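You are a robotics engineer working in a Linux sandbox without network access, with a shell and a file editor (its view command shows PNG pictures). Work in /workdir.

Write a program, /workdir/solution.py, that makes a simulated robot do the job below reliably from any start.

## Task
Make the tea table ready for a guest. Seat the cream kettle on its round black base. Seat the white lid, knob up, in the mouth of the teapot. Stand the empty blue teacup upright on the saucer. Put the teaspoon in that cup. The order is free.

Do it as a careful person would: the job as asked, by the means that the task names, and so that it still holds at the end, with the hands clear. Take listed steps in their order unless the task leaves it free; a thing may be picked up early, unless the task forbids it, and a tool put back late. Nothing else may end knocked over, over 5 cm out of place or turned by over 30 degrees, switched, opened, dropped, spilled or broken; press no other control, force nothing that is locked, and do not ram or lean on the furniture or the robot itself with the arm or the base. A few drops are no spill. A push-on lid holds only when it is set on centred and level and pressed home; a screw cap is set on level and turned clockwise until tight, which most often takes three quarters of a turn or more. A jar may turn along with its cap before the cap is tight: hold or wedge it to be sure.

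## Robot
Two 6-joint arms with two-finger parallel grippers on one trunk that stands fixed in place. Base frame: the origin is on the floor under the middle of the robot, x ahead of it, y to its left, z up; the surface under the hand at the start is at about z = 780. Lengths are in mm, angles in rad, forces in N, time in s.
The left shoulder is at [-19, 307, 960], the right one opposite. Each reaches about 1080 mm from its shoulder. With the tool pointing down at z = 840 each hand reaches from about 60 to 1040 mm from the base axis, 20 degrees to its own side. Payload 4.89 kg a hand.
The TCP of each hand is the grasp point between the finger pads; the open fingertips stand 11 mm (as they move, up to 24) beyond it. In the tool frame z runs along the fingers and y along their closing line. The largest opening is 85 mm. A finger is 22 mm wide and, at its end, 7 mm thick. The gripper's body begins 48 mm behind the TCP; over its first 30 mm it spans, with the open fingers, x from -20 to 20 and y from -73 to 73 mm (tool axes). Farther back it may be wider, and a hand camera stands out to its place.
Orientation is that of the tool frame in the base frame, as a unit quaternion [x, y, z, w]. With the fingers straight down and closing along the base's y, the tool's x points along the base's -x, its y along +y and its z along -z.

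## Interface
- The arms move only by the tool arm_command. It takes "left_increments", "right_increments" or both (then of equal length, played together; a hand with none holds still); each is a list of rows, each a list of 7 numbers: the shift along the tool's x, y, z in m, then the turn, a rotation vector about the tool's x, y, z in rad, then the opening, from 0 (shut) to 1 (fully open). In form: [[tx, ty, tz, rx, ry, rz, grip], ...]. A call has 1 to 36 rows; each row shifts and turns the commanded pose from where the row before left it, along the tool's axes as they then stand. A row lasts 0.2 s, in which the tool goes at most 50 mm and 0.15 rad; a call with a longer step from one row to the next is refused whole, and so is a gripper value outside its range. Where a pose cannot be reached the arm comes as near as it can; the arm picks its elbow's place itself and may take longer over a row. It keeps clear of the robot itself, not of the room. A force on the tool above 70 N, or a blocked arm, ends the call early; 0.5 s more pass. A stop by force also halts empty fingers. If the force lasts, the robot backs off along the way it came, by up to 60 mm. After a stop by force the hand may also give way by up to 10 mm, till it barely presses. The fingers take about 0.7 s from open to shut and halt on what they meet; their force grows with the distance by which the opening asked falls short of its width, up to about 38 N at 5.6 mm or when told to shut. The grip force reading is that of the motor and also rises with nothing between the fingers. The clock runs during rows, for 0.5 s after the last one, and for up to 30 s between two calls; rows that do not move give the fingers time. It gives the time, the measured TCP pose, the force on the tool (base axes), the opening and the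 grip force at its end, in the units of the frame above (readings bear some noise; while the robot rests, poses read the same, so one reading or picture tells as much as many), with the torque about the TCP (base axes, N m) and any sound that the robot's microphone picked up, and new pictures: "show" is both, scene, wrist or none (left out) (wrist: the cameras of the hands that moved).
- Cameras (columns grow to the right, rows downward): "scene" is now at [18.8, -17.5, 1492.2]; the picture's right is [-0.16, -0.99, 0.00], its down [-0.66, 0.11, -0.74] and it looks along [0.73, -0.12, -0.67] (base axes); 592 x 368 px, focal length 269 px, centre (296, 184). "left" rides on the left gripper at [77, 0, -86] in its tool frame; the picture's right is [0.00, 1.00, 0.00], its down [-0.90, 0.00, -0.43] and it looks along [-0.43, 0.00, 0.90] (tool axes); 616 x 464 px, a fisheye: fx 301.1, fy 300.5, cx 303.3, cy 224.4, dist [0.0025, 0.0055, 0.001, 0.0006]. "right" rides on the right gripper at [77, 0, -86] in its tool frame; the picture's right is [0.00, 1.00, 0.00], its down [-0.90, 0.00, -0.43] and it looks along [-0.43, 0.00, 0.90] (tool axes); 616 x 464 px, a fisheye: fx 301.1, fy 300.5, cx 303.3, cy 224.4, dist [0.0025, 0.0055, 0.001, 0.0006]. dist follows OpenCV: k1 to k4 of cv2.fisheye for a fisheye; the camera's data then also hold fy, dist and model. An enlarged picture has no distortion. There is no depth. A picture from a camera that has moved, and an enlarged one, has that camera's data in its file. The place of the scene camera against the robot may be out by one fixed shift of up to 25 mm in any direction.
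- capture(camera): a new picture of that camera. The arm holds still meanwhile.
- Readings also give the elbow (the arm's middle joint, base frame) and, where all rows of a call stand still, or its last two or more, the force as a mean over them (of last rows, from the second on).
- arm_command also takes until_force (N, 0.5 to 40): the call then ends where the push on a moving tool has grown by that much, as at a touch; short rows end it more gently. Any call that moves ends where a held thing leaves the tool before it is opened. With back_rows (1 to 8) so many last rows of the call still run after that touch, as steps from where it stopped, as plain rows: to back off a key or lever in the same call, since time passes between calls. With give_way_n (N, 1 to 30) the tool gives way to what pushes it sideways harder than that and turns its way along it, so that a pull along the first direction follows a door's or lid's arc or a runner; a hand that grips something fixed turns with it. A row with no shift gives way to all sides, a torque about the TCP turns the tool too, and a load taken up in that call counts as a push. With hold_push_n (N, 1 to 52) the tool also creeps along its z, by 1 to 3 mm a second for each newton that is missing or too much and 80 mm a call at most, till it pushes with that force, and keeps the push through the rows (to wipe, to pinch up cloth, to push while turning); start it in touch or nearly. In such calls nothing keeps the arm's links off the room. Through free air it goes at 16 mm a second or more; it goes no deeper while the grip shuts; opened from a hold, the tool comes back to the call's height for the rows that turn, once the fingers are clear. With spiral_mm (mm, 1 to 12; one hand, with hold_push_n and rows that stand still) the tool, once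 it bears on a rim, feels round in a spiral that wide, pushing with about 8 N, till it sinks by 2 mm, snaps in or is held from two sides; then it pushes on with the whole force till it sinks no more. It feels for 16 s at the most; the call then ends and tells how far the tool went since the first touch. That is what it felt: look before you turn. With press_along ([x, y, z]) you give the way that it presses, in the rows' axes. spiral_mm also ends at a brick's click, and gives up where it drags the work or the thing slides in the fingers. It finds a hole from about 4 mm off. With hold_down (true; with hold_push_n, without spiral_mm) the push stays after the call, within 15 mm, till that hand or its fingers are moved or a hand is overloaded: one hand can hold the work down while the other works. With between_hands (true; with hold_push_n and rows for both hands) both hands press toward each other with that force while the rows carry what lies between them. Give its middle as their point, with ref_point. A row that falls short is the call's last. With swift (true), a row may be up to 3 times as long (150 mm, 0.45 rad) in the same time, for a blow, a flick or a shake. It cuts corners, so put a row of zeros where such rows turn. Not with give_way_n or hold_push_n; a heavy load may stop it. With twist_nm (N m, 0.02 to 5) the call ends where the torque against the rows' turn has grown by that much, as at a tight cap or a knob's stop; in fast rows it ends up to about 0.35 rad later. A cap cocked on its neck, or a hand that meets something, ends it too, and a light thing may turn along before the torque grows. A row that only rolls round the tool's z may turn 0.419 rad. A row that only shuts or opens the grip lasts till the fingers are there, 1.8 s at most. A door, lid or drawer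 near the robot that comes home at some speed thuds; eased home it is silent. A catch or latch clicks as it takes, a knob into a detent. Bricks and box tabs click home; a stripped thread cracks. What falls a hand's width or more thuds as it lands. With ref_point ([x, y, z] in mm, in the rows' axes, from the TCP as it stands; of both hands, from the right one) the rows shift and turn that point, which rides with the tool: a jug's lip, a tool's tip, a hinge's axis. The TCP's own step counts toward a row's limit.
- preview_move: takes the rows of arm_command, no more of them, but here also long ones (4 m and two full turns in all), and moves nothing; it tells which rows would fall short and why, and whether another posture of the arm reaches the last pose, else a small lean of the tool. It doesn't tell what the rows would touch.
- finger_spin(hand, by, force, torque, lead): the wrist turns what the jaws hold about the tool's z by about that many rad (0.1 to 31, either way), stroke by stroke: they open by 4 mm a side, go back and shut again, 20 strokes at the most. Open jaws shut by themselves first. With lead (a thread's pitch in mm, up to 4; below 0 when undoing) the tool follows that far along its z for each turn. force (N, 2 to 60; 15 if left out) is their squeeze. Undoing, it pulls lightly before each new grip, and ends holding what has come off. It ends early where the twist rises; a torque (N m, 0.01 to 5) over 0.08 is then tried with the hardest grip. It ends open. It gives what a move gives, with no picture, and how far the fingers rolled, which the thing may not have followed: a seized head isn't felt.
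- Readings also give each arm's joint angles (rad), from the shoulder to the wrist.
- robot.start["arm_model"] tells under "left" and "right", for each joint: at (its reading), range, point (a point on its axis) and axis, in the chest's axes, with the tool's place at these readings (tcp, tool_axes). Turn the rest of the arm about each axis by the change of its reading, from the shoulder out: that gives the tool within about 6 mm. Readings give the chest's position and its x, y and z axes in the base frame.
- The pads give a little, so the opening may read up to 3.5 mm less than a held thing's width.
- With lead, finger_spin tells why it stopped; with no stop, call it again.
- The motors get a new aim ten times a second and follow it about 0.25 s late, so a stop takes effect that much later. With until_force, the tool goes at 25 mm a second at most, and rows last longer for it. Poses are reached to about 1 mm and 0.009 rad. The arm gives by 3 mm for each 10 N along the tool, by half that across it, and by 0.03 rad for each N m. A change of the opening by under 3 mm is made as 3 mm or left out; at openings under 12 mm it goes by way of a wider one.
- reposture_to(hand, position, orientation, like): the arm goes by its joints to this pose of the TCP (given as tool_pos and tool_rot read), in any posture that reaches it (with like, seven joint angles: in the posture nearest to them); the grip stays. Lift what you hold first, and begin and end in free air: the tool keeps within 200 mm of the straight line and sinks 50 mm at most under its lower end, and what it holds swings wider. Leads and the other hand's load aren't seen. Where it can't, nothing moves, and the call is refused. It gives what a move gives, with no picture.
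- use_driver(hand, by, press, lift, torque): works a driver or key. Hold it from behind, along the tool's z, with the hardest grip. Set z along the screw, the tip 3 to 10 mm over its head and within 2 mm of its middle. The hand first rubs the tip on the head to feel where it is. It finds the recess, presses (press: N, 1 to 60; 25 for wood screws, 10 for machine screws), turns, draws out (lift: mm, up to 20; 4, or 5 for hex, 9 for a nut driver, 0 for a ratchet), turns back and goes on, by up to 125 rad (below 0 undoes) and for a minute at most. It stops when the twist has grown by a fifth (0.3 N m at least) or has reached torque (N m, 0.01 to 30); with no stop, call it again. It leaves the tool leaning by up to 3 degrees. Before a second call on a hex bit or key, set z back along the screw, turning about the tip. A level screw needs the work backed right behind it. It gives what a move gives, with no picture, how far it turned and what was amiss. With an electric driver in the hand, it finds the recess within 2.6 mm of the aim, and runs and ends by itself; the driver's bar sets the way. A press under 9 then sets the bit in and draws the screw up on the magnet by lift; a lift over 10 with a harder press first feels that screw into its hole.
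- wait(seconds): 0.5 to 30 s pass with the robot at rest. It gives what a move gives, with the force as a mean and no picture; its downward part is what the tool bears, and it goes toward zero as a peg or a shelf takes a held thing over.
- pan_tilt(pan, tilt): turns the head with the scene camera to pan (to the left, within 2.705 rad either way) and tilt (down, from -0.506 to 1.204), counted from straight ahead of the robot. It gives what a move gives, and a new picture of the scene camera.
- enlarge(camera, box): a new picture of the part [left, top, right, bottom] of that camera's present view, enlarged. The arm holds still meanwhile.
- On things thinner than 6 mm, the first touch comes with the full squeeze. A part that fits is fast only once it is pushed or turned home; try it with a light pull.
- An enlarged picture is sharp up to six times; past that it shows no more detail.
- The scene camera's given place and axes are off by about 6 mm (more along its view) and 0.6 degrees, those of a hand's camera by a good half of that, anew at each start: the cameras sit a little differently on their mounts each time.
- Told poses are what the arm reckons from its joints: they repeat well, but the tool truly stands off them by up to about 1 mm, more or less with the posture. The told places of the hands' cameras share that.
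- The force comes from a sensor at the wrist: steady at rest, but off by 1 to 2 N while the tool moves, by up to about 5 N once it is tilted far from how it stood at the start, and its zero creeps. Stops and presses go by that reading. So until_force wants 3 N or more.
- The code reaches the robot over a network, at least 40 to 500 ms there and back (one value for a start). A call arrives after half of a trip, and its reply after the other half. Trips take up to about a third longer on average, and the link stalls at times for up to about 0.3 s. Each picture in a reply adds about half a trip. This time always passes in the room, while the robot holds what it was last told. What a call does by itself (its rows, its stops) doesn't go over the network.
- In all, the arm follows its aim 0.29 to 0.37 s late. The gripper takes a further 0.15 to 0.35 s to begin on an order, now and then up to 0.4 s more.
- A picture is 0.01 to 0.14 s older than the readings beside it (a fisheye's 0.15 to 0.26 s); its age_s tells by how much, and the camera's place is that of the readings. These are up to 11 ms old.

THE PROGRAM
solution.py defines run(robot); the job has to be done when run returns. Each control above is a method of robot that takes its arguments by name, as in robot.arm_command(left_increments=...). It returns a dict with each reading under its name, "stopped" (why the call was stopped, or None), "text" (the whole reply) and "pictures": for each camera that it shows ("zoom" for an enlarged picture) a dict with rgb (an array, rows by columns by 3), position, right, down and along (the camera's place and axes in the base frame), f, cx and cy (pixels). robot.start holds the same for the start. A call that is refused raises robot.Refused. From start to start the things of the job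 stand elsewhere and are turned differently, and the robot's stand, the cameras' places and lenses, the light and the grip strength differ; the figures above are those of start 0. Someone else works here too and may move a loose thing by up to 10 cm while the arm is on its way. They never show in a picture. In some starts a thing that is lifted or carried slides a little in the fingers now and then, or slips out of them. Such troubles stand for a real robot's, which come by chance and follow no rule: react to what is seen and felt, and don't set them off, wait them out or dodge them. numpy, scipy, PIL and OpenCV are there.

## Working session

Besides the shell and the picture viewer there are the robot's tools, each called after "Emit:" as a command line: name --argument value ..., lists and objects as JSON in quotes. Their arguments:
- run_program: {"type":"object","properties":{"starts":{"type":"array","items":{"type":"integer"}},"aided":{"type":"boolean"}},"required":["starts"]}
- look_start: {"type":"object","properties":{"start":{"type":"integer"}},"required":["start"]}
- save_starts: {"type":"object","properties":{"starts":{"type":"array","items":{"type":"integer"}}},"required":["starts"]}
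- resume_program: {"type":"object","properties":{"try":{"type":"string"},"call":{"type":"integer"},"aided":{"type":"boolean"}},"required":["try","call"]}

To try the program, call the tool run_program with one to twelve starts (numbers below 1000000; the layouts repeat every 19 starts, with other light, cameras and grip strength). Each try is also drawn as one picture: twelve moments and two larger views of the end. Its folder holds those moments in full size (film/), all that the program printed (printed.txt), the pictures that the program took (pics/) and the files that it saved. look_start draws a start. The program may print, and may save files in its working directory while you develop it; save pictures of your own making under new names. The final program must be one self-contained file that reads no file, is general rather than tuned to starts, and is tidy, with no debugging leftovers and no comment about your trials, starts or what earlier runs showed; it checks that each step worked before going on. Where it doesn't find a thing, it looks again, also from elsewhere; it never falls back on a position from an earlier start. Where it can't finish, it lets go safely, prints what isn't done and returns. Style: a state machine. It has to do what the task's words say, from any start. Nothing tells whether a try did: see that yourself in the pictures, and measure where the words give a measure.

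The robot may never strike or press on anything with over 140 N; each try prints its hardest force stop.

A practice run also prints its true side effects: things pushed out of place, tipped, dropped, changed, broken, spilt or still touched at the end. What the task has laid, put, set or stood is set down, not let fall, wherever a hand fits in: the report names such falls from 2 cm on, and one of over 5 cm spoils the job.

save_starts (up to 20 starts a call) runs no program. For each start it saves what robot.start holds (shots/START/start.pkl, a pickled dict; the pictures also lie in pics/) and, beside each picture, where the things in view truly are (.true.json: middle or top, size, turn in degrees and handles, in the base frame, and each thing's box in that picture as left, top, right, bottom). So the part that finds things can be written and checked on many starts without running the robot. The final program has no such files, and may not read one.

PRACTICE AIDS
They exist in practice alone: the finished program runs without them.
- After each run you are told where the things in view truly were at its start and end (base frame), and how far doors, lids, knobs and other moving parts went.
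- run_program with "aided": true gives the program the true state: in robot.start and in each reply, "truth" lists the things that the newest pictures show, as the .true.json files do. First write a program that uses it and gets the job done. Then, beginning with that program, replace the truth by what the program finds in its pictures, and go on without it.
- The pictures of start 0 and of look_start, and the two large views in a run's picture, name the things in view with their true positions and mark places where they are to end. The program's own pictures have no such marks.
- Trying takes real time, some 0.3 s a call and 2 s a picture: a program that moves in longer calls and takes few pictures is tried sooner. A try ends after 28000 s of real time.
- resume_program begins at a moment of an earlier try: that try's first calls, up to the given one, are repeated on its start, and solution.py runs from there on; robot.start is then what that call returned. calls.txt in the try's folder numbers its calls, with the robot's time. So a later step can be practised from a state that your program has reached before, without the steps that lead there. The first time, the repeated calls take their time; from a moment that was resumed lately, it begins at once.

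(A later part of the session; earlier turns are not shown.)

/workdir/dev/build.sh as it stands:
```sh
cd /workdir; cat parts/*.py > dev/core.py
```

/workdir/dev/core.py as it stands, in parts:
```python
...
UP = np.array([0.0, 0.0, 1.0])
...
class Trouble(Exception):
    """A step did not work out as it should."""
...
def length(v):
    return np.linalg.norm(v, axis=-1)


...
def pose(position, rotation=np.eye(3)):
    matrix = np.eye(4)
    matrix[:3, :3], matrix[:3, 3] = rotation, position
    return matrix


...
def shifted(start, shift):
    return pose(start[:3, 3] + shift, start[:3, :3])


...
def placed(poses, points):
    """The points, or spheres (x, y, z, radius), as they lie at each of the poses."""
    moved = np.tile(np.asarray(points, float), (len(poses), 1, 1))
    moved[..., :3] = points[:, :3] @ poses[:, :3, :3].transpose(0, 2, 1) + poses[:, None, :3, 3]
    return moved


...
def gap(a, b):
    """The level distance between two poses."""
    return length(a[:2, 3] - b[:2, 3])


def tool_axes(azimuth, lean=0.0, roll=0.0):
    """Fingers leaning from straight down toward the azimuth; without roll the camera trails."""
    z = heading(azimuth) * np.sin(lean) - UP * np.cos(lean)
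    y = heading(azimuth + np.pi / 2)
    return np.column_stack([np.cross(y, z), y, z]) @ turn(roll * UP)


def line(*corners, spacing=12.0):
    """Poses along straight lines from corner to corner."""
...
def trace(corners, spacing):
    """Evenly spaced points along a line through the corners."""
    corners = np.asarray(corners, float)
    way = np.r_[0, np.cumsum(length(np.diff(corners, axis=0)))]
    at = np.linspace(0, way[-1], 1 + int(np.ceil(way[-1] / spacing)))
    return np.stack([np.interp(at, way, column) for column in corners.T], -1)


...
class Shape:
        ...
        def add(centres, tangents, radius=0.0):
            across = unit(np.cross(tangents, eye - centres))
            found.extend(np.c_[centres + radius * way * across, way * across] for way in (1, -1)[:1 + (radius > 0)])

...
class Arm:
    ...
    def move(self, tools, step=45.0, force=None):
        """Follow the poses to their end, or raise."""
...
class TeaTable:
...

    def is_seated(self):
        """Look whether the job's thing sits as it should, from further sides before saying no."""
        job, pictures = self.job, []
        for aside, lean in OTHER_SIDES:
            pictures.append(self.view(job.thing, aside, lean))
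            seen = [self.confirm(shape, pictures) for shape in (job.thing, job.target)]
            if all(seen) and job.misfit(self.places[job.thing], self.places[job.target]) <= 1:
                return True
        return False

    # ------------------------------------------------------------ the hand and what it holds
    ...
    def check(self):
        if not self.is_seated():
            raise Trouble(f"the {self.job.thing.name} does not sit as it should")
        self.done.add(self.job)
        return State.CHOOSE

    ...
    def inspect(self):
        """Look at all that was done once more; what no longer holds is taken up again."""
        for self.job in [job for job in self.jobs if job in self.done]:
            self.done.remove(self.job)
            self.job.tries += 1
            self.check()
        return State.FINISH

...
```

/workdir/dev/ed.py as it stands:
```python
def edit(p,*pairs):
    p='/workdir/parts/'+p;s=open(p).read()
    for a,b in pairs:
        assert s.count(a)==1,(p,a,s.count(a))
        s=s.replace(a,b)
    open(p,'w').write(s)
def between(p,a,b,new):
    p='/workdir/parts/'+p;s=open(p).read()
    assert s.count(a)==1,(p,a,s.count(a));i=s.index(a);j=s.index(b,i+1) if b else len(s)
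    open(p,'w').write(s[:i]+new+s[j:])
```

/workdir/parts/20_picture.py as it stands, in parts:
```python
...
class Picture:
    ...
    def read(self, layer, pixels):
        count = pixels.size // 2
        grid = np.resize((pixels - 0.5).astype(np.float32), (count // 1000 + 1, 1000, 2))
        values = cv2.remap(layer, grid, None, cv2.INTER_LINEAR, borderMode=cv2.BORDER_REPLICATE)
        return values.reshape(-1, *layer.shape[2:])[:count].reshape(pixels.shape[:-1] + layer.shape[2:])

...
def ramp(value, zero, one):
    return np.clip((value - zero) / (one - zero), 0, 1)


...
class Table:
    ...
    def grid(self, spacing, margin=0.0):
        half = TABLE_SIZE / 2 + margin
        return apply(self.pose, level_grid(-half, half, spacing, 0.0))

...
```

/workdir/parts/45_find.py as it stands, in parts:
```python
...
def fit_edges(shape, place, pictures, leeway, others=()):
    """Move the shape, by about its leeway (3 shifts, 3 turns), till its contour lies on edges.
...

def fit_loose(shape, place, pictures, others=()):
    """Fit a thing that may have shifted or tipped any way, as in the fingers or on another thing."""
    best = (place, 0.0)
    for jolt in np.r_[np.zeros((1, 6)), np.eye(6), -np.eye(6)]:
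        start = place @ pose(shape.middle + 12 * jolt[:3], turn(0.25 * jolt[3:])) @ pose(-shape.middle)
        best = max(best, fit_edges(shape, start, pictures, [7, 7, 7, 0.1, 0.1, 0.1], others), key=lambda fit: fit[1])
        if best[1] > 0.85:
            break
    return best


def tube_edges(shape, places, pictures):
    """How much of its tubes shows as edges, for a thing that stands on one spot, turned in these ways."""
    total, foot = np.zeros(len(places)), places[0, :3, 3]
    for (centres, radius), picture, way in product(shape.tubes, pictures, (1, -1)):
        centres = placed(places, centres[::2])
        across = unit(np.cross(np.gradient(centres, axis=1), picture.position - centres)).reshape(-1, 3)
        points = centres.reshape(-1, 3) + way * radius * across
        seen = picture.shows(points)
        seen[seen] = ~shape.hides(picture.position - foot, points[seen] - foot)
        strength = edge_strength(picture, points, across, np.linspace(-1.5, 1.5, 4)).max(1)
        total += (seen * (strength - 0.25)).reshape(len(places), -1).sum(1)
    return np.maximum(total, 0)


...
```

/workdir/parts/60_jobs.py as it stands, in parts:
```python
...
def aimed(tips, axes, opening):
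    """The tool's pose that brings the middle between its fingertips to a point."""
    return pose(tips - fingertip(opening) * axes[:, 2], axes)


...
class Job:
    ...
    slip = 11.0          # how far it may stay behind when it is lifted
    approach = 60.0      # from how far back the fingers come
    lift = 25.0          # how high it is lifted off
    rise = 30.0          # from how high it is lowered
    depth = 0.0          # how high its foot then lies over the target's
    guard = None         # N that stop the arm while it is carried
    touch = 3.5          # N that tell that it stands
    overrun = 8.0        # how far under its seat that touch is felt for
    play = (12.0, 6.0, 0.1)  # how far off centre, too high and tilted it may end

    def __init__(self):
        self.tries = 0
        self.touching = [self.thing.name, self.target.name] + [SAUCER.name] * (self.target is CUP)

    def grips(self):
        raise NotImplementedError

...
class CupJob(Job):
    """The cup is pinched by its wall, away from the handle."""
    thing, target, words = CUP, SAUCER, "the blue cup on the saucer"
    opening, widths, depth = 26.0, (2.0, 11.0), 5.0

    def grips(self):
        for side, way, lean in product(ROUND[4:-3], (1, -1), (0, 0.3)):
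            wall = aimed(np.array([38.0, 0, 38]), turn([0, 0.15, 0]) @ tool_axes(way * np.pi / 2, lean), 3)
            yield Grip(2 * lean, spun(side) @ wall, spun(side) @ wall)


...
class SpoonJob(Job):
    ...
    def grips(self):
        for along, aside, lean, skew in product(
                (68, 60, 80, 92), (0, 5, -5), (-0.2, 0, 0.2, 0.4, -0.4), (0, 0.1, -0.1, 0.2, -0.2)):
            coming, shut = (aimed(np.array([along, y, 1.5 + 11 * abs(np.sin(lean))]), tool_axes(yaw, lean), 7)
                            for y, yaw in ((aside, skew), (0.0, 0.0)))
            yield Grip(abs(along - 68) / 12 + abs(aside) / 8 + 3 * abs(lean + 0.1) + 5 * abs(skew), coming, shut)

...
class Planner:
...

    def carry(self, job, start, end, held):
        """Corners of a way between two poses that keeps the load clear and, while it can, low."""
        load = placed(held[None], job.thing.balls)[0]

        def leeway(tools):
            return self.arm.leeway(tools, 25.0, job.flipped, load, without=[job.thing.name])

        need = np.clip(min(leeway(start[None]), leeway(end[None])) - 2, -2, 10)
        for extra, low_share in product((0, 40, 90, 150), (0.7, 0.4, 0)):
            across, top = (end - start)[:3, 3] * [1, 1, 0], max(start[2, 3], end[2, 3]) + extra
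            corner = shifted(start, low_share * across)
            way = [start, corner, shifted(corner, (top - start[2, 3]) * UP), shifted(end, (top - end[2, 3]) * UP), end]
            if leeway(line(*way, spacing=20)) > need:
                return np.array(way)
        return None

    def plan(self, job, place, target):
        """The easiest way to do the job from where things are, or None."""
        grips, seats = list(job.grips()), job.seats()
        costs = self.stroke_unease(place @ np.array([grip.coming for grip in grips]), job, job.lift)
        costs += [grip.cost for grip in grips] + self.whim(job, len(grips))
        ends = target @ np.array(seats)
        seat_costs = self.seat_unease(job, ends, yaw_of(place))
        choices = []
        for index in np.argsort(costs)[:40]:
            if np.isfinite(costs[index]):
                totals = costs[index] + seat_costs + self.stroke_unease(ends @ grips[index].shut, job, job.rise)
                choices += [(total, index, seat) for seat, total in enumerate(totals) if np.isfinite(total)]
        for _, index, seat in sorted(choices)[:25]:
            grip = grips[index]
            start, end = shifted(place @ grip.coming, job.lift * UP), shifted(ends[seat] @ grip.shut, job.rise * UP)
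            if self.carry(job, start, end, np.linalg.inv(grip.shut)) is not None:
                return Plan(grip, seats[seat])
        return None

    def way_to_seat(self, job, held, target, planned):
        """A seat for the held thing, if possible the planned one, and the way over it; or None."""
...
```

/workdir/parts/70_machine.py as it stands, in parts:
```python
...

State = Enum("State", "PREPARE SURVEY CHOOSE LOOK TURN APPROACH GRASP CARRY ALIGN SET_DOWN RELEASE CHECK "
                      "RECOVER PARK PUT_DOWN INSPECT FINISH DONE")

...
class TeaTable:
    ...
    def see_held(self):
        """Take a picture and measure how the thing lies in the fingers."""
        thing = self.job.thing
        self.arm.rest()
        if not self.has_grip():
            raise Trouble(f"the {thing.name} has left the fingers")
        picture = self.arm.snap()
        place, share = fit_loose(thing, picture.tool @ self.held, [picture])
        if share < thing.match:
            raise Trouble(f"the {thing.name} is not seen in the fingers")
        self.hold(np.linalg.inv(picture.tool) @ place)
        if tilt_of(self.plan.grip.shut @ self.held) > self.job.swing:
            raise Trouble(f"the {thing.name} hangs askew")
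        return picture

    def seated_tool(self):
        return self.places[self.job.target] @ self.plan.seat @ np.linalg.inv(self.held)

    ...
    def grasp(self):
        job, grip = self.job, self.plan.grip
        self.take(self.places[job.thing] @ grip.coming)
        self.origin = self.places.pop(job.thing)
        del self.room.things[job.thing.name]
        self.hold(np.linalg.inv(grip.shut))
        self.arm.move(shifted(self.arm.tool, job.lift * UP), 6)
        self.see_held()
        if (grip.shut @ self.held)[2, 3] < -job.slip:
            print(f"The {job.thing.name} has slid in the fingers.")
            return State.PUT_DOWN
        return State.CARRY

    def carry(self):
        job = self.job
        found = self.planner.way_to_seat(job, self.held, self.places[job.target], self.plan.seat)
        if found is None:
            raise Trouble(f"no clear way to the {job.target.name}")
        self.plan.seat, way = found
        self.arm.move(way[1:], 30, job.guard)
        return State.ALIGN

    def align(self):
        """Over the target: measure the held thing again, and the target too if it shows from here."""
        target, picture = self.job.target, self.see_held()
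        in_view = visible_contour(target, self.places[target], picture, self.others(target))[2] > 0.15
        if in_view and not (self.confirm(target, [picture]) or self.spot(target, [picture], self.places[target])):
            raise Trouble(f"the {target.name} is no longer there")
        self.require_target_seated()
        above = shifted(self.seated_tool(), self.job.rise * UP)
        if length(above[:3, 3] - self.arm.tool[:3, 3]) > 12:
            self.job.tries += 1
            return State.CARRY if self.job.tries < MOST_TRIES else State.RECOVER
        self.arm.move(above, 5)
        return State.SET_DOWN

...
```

View /tmp/v1.png

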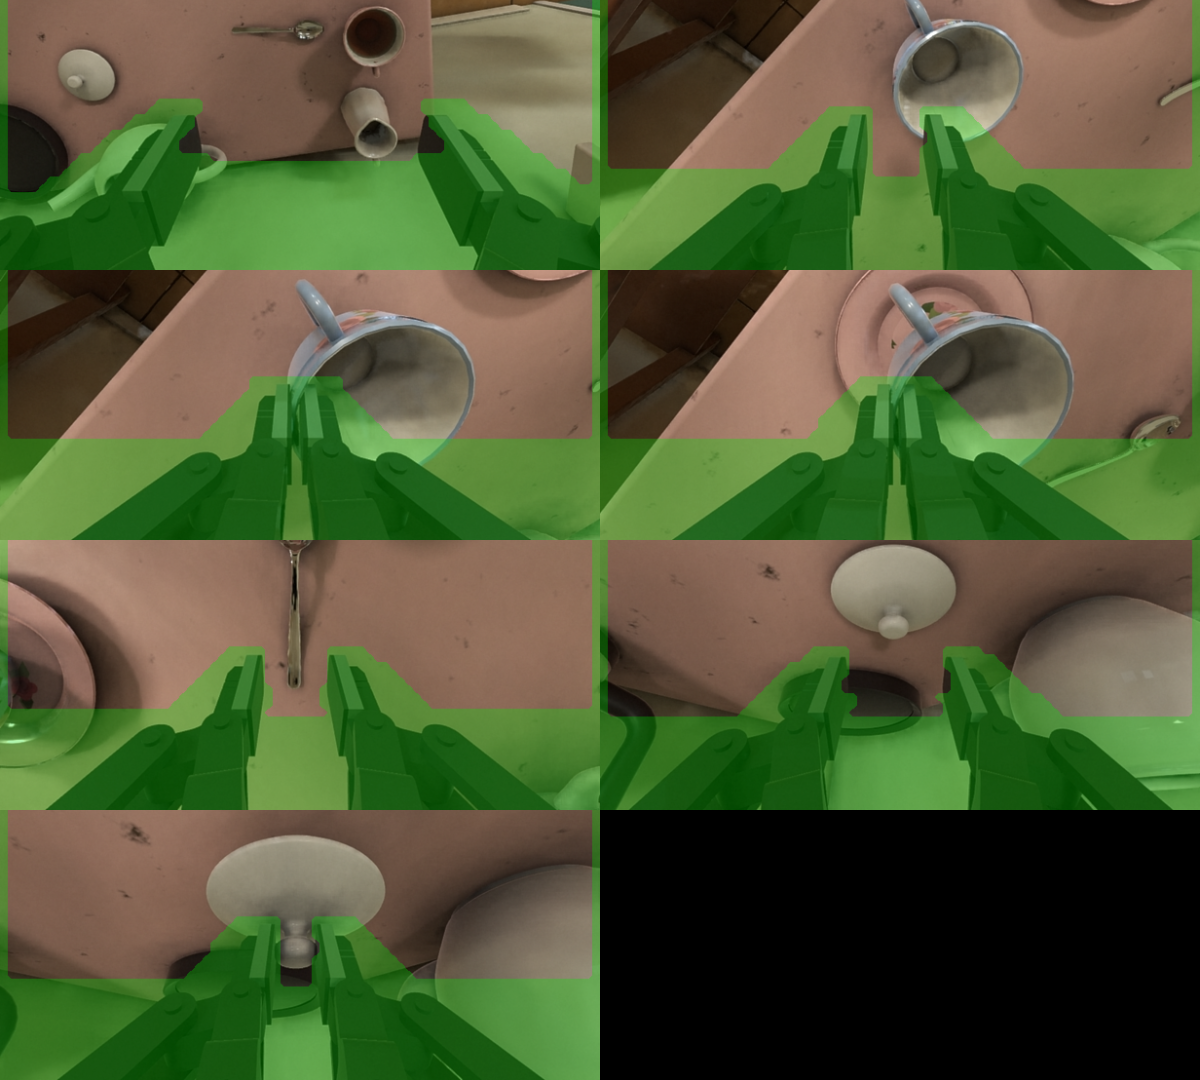

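```bash
cd /workdir && cat dev/sim.py
```

```text
"""offline kinematic stand-in: tests the planning of the whole machine with truth-based perception.
python dev/sim.py first last [disturb]"""
import sys; sys.path.insert(0,'/workdir/dev')
from layouts import *
import os,core,time,copy,io,contextlib
class Refused(Exception): pass
class Fake:
    Refused=Refused
    def __init__(s,start,side): s.start=start;s.side=side;s.state={k:v for k,v in start.items() if k!='pictures'};s.k=Kinematics(start,side);s.n=0;s.m=None;s.rows=0;s.minfree=99
    def tool(s): return pose(s.state[s.side+'_tool_pos'],Rotation.from_quat(s.state[s.side+'_tool_rot']).as_matrix())
    def put(s,t,fl):
        q,e=s.k.inverse(t[None],fl)
        s.state=dict(s.state);s.state[s.side+'_tool_pos']=t[:3,3].copy();s.state[s.side+'_tool_rot']=Rotation.from_matrix(t[:3,:3]).as_quat()
        s.state[s.side+'_joint angles']=np.insert(q[0],2,0);s.state['stopped']=None;s.n+=1
    def arm_command(s,**k):
        rows=k[s.side+'_increments'];t=s.tool();fl=s.state[s.side+'_joint angles'][5]<0;s.rows+=len(rows)
        for r in rows: t=t@pose(np.array(r[:3])*1000,turn(r[3:6]))
        s.put(t,fl);m=s.m;w=rows[-1][6]*85
        if w==0 and m.grabbed is None: m.grabbed=np.linalg.inv(t)@m.true[m.job.thing];m.what=m.job.thing
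        if w>0 and m.grabbed is not None:
            m.true[m.what]=t@m.grabbed;m.grabbed=None
            p=m.true[m.what]
            if gap(p,m.true[m.job.target])>30: m.true[m.what]=standing(*p[:2,3],0,yaw_of(p))
        s.state[s.side+'_width']=w or np.mean(m.job.widths)
        if m.grabbed is not None and 'until_force' in k and t[2,3]<s.z-5:   # lowering: stop at the seat
            p=t@m.grabbed;tg=m.true[m.job.target]
            low=(tg@m.plan.seat)[2,3] if gap(p,tg)<30 and m.plan else 840
            if p[2,3]<low: s.put(shifted(t,(low-p[2,3])*UP),fl);s.state['stopped']='touch'
        s.z=s.tool()[2,3]
        return s.state
    def wait(s,seconds): s.n+=1;return s.state
    def reposture_to(s,hand,position,orientation,like): s.put(pose(position,Rotation.from_quat(orientation).as_matrix()),like[5]<0);return s.state
class Pic:
    def __init__(s,tool): s.tool=tool
Arm.snap=lambda self,*a,**k:Pic(self.tool)
core.visible_contour=lambda *a,**k:(None,None,1.0)
class Sim(TeaTable):
    def __init__(s,i,seed,disturb):
        arm,room,P=layout(i);s.rng=np.random.default_rng(seed);s.fake=Fake(arm.robot.start,arm.side);super().__init__(s.fake);s.fake.m=s;s.fake.z=0
        s.jobs=[s.jobs[int(c)] for c in os.environ.get('ORDER','0123')]
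        s.true=P;s.room0=room;s.grabbed=None;s.disturb=disturb;s.trace=[];s.moved=[]
    def prepare(s):
        t=s.room0.table;s.room=Room(Table(*(t.pose[:2,3]+s.rng.normal(0,2,2)),yaw_of(t.pose)+s.rng.normal(0,.005)));s.arm=Arm(s.fake,s.fake.side,s.room);s.planner=Planner(s.arm)
        s.room.things["unseen"] = [(*t.pose[:2, 3], 540, TABLE_Z, TABLE_Z + 235)]
        return State.SURVEY
    def survey(s):
        aside, more = OTHER_SIDES[s.surveys % 3];s.surveys+=1
        for x, y, distance, lean, roll in SURVEY_VIEWS: s.arm.look_at(apply(s.room.table.pose, [x, y, 0]), 300, distance, max(lean, more), aside, roll, ["unseen"])
        s.room.things.pop('unseen',0);s.room.things['clutter']=s.room0.things['clutter']
        for sh in s.true: s.spot(sh,None)
        return State.CHOOSE
    def spot(s,shape,pictures,near=None): s.note(shape,shifted(s.true[shape],np.r_[s.rng.normal(0,.5,2),0]));return True
    def confirm(s,shape,pictures): return gap(s.true[shape],s.places[shape])<8 and s.spot(shape,None)
    def see_held(s): s.hold(s.grabbed);return Pic(s.arm.tool)
    def shove(s,sh):
        R=Room(s.room0.table);R.things={x.name:x.cylinders(p) for x,p in s.true.items() if x is not sh};R.things['clutter']=s.room0.things['clutter']
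        for _ in range(100):
            p=shifted(s.true[sh],s.rng.uniform(40,100)*heading(s.rng.uniform(0,7)));b=placed(p[None],sh.balls)
            if R.clearance(b,floor=False)[0]>3 and R.table.inset(b[0,b[0,:,2]<865,:3]).min()>10: s.true[sh]=p;s.moved.append(sh.name);return
    def hover(s,*a,**k):
        if s.job.thing.name==s.disturb and not s.moved: s.shove(s.job.thing)
        return super().hover(*a,**k)
    def carry(s):
        if s.job.target.name==s.disturb and not s.moved and s.job.target is not CUP: s.shove(s.job.target)
        return super().carry()
    def turn(s): s.trace.append('turn');return super().turn()
    def park(s): s.trace.append('park');return super().park()
def one(i,seed,disturb):
    m=Sim(i,seed,disturb);t0=time.process_time();out=io.StringIO()
    with contextlib.redirect_stdout(out): m.run()
    lines=out.getvalue().splitlines();cnt={}
    for l in lines: cnt[l[:50]]=cnt.get(l[:50],0)+1
    return m,f"L{i} seed {seed} {disturb} {'OK' if len(m.done)==4 else 'FAIL'} calls {m.fake.n} rows {m.fake.rows} cpu {time.process_time()-t0:.0f} {' '.join(m.trace)} {cnt or ''}"
if __name__=='__main__':
    kinds=sys.argv[3].split(',') if len(sys.argv)>3 else ['none']
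    for seed in range(int(sys.argv[1]),int(sys.argv[2])):
        for d in kinds: print(one(seed%19,seed,d)[1],flush=True)
```

```bash
cd /workdir && PYTHONPATH=dev python - <<'E'
from ed import *
between('45_find.py','def fit_loose','def tube_edges','''def fit_loose(shape, place, pictures, others=()):
    """Fit a thing that may have shifted or tipped any way; a fit far from its last place has to be clearly better."""
    near = fit_edges(shape, place, pictures, [3, 3, 3, 0.03, 0.03, 0.03], others)
    if near[1] > 0.87:
        return near
    starts = [place @ pose(shape.middle + 12 * jolt[:3], turn(0.25 * jolt[3:])) @ pose(-shape.middle)
              for jolt in np.r_[np.zeros((1, 6)), np.eye(6), -np.eye(6)]]
    far = max((fit_edges(shape, start, pictures, [7, 7, 7, 0.1, 0.1, 0.1], others) for start in starts),
              key=lambda fit: fit[1])
    return far if far[1] > near[1] + 0.06 else near


''')
between('60_jobs.py','    def carry(self','    def plan(self','''    def way_over(self, job, start, end, held):
        """Corners of a way up, across and down between two poses that keeps the load clear, or None."""
        load = placed(held[None], job.thing.balls)[0]

        def leeway(*corners):
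            return self.arm.leeway(line(*corners, spacing=20), 25.0, job.flipped, load, without=[job.thing.name])

        need = np.clip(min(leeway(start), leeway(end)) - 2, -2, 10)
        for top in max(start[2, 3], end[2, 3]) + np.array([0, 40, 90, 150]):
            way = [start, shifted(start, (top - start[2, 3]) * UP), shifted(end, (top - end[2, 3]) * UP), end]
            if leeway(*way) > need:
                return np.array(way)
        return None

    def low_stop(self, job, way, held):
        """A pose well nearer to the way's end that the load can reach low over the bare table, or None."""
        start, end, room = way[0], way[-1], self.arm.room
        here, there = (start @ held)[:3, 3], (end @ held)[:3, 3]
        with_shadow = np.concatenate(placed(np.array([start @ held, shifted(start @ held, -job.lift * UP)]),
                                            job.thing.balls[::2]))
        load = placed(np.linalg.inv(start)[None], with_shadow)[0]

        def leeway(*corners):
            return self.arm.leeway(line(*corners, spacing=20), job.opening, job.flipped, load, floor=False)

        shifts = (room.table.grid(25.0, -70).reshape(-1, 3) - here) * [1, 1, 0]
        gains = length((there - here)[:2]) - length((there - here - shifts)[:, :2]) - 0.15 * length(shifts)
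        need = min(leeway(start) - 1, 12)
        for shift in shifts[np.argsort(-gains)[:(gains > 25).sum()]]:
            stop = shifted(start, shift)
            if leeway(stop) > 20 and leeway(start, stop) > need:
                rest = self.way_over(job, stop, end, held)
                if rest is not None and rest[1, 2, 3] < way[1, 2, 3] + 1:
                    return stop
        return None

''')
s=open('parts/60_jobs.py').read().replace('self.carry(job','self.way_over(job');open('parts/60_jobs.py','w').write(s)
edit('60_jobs.py',('    opening, widths, depth = 26.0, (2.0, 11.0), 5.0','    opening, widths, depth, rise, play = 26.0, (2.0, 11.0), 5.0, 38.0, (9.0, 6.0, 0.1)'),
('''    play = (12.0, 6.0, 0.1)  # how far off centre, too high and tilted it may end''','''    play = None          # how far off centre, too high and tilted it may end'''),
('''            coming, shut = (aimed(np.array([along, y, 1.5 + 11 * abs(np.sin(lean))]), tool_axes(yaw, lean), 7)
''','''            height = 1.5 * ramp(along, 92, 68) + 11 * abs(np.sin(lean))
            coming, shut = (aimed(np.array([along, y, height]), tool_axes(yaw, lean), 7)
'''),
('''            way = self.way_over(job, self.arm.tool, shifted(target @ seat @ np.linalg.inv(held), job.rise * UP), held)
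''','''            end = shifted(target @ seat @ np.linalg.inv(held), job.rise * UP)
            way = self.way_over(job, self.arm.tool, end, held)
'''))
between('70_machine.py','        self.arm.move(shifted(self.arm.tool, job.lift * UP), 6)','    def align','''        self.arm.move(shifted(self.arm.tool, job.lift * UP), 6)
        return State.CARRY

    def carry(self):
        """See that the thing is held well, and take it a leg nearer to its target, low over the table."""
        job = self.job
        self.see_held()
        if (self.plan.grip.shut @ self.held)[2, 3] < -job.slip:
            print(f"The {job.thing.name} has slid in the fingers.")
            return State.PUT_DOWN
        way = self.way_to_seat()
        stop = self.planner.low_stop(job, way, self.held) if way[1, 2, 3] > way[0, 2, 3] + 10 else None
        if stop is None:
            return State.LIFT_OVER
        self.arm.move(stop, 30, job.guard)
        return State.CARRY

    def lift_over(self):
        self.arm.move(self.way_to_seat()[1:], 30, self.job.guard)
        return State.ALIGN

''')
edit('70_machine.py',('''GRASP CARRY ALIGN SET_DOWN RELEASE CHECK "
                      "RECOVER''','''GRASP CARRY LIFT_OVER ALIGN SET_DOWN RELEASE "
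                      "CHECK RECOVER'''),
('return State.CARRY if self.job.tries','return State.LIFT_OVER if self.job.tries'),
('fit_loose(thing, picture.tool @ self.held, [picture])','fit_loose(thing, picture.tool @ self.held, [picture], self.places.items())'),
('''    def seated_tool(self):''','''    def way_to_seat(self):
        """The way that brings the held thing over its seat; another seat is taken if need be."""
        found = self.planner.way_to_seat(self.job, self.held, self.places[self.job.target], self.plan.seat)
        if found is None:
            raise Trouble(f"no clear way to the {self.job.target.name}")
        self.plan.seat, way = found
        return way

    def seated_tool(self):'''))
s=open('dev/sim.py').read()
s=s.replace("    def turn(s):","""    def lift_over(s):
        w=s.way_to_seat();a,b,c=(w[i]@s.held for i in (0,1,-1));s.trace.append(f"{s.job.thing.name}:{gap(a,c):.0f}@{b[2,3]-840:.0f}");return super().lift_over()
    def turn(s):""");open('dev/sim.py','w').write(s)
E
sh dev/build.sh; OMP_NUM_THREADS=1 timeout 550 python dev/sim.py 0 19
```

```text
L0 seed 0 none OK calls 119 rows 821 cpu 4 cup:345@43 spoon:105@126 lid:132@134 turn kettle:288@42 
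L1 seed 1 none OK calls 119 rows 779 cpu 3 cup:123@43 spoon:103@127 lid:130@134 turn kettle:264@42 
L2 seed 2 none OK calls 120 rows 785 cpu 3 cup:130@43 spoon:101@127 lid:153@134 turn kettle:313@42 
L3 seed 3 none OK calls 118 rows 721 cpu 2 cup:123@43 spoon:108@127 lid:131@134 turn kettle:249@42 
L4 seed 4 none OK calls 118 rows 733 cpu 2 cup:130@43 spoon:159@126 lid:131@134 turn kettle:240@42 
L5 seed 5 none OK calls 119 rows 796 cpu 3 cup:127@43 spoon:109@127 lid:159@134 turn kettle:274@42 
L6 seed 6 none OK calls 118 rows 772 cpu 3 cup:133@43 spoon:108@127 lid:138@134 turn kettle:299@42 
L7 seed 7 none OK calls 106 rows 706 cpu 2 cup:121@43 spoon:101@127 lid:140@133 kettle:322@42 
L8 seed 8 none OK calls 119 rows 793 cpu 3 cup:124@43 spoon:115@126 lid:138@134 turn kettle:301@42 
L9 seed 9 none OK calls 119 rows 791 cpu 3 cup:134@43 spoon:103@126 lid:133@134 turn kettle:338@42 
L10 seed 10 none OK calls 106 rows 664 cpu 2 cup:126@43 spoon:145@126 lid:151@134 kettle:374@42 
L11 seed 11 none OK calls 106 rows 666 cpu 2 cup:125@43 spoon:107@121 lid:131@134 kettle:235@42 
L12 seed 12 none OK calls 121 rows 862 cpu 4 cup:126@43 spoon:108@125 lid:139@134 turn kettle:251@42 
L13 seed 13 none OK calls 106 rows 689 cpu 2 cup:127@43 spoon:163@127 lid:138@134 kettle:279@42 
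L14 seed 14 none OK calls 132 rows 944 cpu 9 cup:123@43 spoon:215@124 lid:138@133 turn turn kettle:324@42 
L15 seed 15 none OK calls 119 rows 816 cpu 3 cup:290@43 spoon:110@127 lid:136@133 turn kettle:319@42 
L16 seed 16 none OK calls 120 rows 851 cpu 5 cup:143@43 spoon:105@126 lid:133@134 turn kettle:383@42 
L17 seed 17 none OK calls 120 rows 793 cpu 3 cup:125@43 spoon:103@128 lid:130@134 turn kettle:298@42 
L18 seed 18 none OK calls 106 rows 702 cpu 2 cup:137@43 spoon:109@127 lid:135@134 kettle:279@42 
```

```bash
cd /workdir && cat > dev/shoves.py <<'E'
"""where things were first seen displaced while not handled"""
import sys,glob,re,numpy as np
for d in sorted(glob.glob(f'/workdir/runs/{sys.argv[1]}*/log.txt')):
    last={};st='';hist=[]
    for l in open(d):
        m=re.match(r'([A-Z_]+) (\S*) ?#(\d+) t=(\d+)',l)
        if m:
            st=f'{m[1]}:{m[2]}#{m[3]}'
            if m[1] in('CARRY','TURN'): last.pop(m[2],None);held=m[2]
            continue
        if 'opening 0: w' in l and ' w 0.0' not in l: last.pop(st.split(':')[1].split('#')[0],None)
        m=re.match(r' +(find|fit) (\w+) .*TRUE \[ *([-\d.]+) +([-\d.]+) *\] z(-?\d+)',l)
        if m and 'old #' not in l:
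            p=np.array([float(m[3]),float(m[4])])
            if m[2] in last and np.linalg.norm(p-last[m[2]][0])>25: print(d.split('/')[-2],m[2],last[m[2]][0],(p-last[m[2]][0]).round(),'between',last[m[2]][1],'and',st)
            last[m[2]]=(p,st)
E
python dev/shoves.py 0; grep -h "stopped.*left the tool" -B1 runs/*/log.txt | grep -c left; for f in runs/*/log.txt; do grep -H "^[a-z_]*: .*\(left the\|askew\)\|slid" $f | cut -c1-95; done
```

```text
014_start1 base [1021. -284.] [53. 71.] between LOOK:kettle#61 and LOOK:kettle#89
014_start1 cup [ 654.4 -325.1] [-205. -151.] between SURVEY:kettle#22 and SURVEY:kettle#104
014_start1 spoon [ 691.5 -170.8] [ -43. -215.] between SURVEY:kettle#22 and SURVEY:kettle#104
017_start1 cup [ 654.4 -325.1] [88. -4.] between APPROACH:cup#28 and LOOK:cup#37
017_start7 lid [832. 318.] [44. 57.] between APPROACH:lid#58 and LOOK:lid#68
021_start8 lid [ 830. -233.] [34. 40.] between LOOK:lid#51 and APPROACH:lid#57
022_start24 teapot [815.5  25.6] [ -9. -91.] between LOOK:lid#87 and ALIGN:lid#104
022_start29 spoon [ 743.3 -208.5] [  6. -86.] between LOOK:spoon#118 and APPROACH:spoon#124
022_start30 spoon [ 773.2 -128.2] [-54.  54.] between APPROACH:spoon#125 and LOOK:spoon#135
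022_start35 cup [ 595.9 -310.4] [ 55. -42.] between LOOK:cup#22 and APPROACH:cup#28
024_start113 cup [ 804.9 -394.6] [-50.   8.] between APPROACH:cup#28 and LOOK:cup#38
10
runs/017_start1/log.txt:grasp: a move was cut short (stopped in row 6 (right hand): the held th
runs/017_start7/log.txt:carry: a move was cut short (stopped in row 1 (left hand): the held thi
runs/022_start19/log.txt:set_down: the spoon has left the fingers
runs/022_start33/log.txt:carry: a move was cut short (stopped in row 7 (right hand): the held t
runs/024_start110/log.txt:grasp: a move was cut short (stopped in row 6 (right hand): the held 
runs/024_start115/log.txt:carry: a move was cut short (stopped in row 7 (right hand): the held 
```

```bash
cd /workdir && PYTHONPATH=dev python - <<'E'
from ed import *
edit('60_jobs.py',('''        gains = length((there - here)[:2]) - length((there - here - shifts)[:, :2]) - 0.15 * length(shifts)
''','''        left = length((there - here - shifts)[:, :2])
        gains = (length((there - here)[:2]) - left - 0.15 * length(shifts)) * (left > job.thing.size + job.target.size)
'''))
edit('70_machine.py',('''    def is_seated(self):
        """Look whether the job's thing sits as it should, from further sides before saying no."""
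''','''    def require_seated(self, tolerance):
        """Look whether the job's thing sits as it should, from further sides before saying no."""
'''),('''self.places[job.target]) <= 1:
                return True
        return False
''','''self.places[job.target]) <= tolerance:
                self.done.add(job)
                return
        raise Trouble(f"the {job.thing.name} does not sit as it should")
'''),('''        if not self.is_seated():
            raise Trouble(f"the {self.job.thing.name} does not sit as it should")
        self.done.add(self.job)
''','''        self.require_seated(1.0)
'''),('''            self.check()
''','''            self.require_seated(1.4)
'''))
E
sh dev/build.sh; awk 'length>120' dev/core.py; (OMP_NUM_THREADS=1 timeout 560 python dev/sim.py 0 19 cup,lid,spoon,saucer > /tmp/s1.txt & OMP_NUM_THREADS=1 timeout 560 python dev/sim.py 19 38 kettle,teapot,base > /tmp/s2.txt; wait); cat /tmp/s1.txt /tmp/s2.txt | grep -c OK;  cat /tmp/s1.txt /tmp/s2.txt | grep "FAIL\|{\|park\|cup:[0-9]*@[5-91]\|kettle:[0-9]*@[5-91]" | cut -c1-260
```

```text
131
L0 seed 19 teapot OK calls 136 rows 933 cpu 4 cup:363@43 spoon:134@126 lid:212@134 park turn kettle:284@42 lid:184@134 {'lift_over: no clear way to the teapot': 1}
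L3 seed 22 teapot OK calls 138 rows 829 cpu 6 cup:130@43 spoon:134@127 lid:183@133 lid:86@133 turn turn turn turn turn turn kettle:248@132 {"turn: the kettle can't be turned": 5}
L7 seed 26 teapot FAIL calls 130 rows 809 cpu 6 cup:132@43 spoon:140@127 lid:192@134 lid:54@134 turn turn turn turn turn turn turn turn turn turn {"turn: the kettle can't be turned": 9, 'Not done: the kettle on its base.': 1}
L7 seed 26 base FAIL calls 138 rows 923 cpu 5 cup:132@43 spoon:140@127 lid:192@134 kettle:324@42 park turn turn turn turn turn turn turn {'lift_over: no clear way to the base': 1, "turn: the kettle can't be turned": 6, 'Not done: the kettle on its base.': 1}
L9 seed 28 teapot OK calls 137 rows 909 cpu 4 cup:134@43 spoon:136@127 lid:182@134 park turn kettle:327@42 lid:185@134 {'lift_over: no clear way to the teapot': 1}
```

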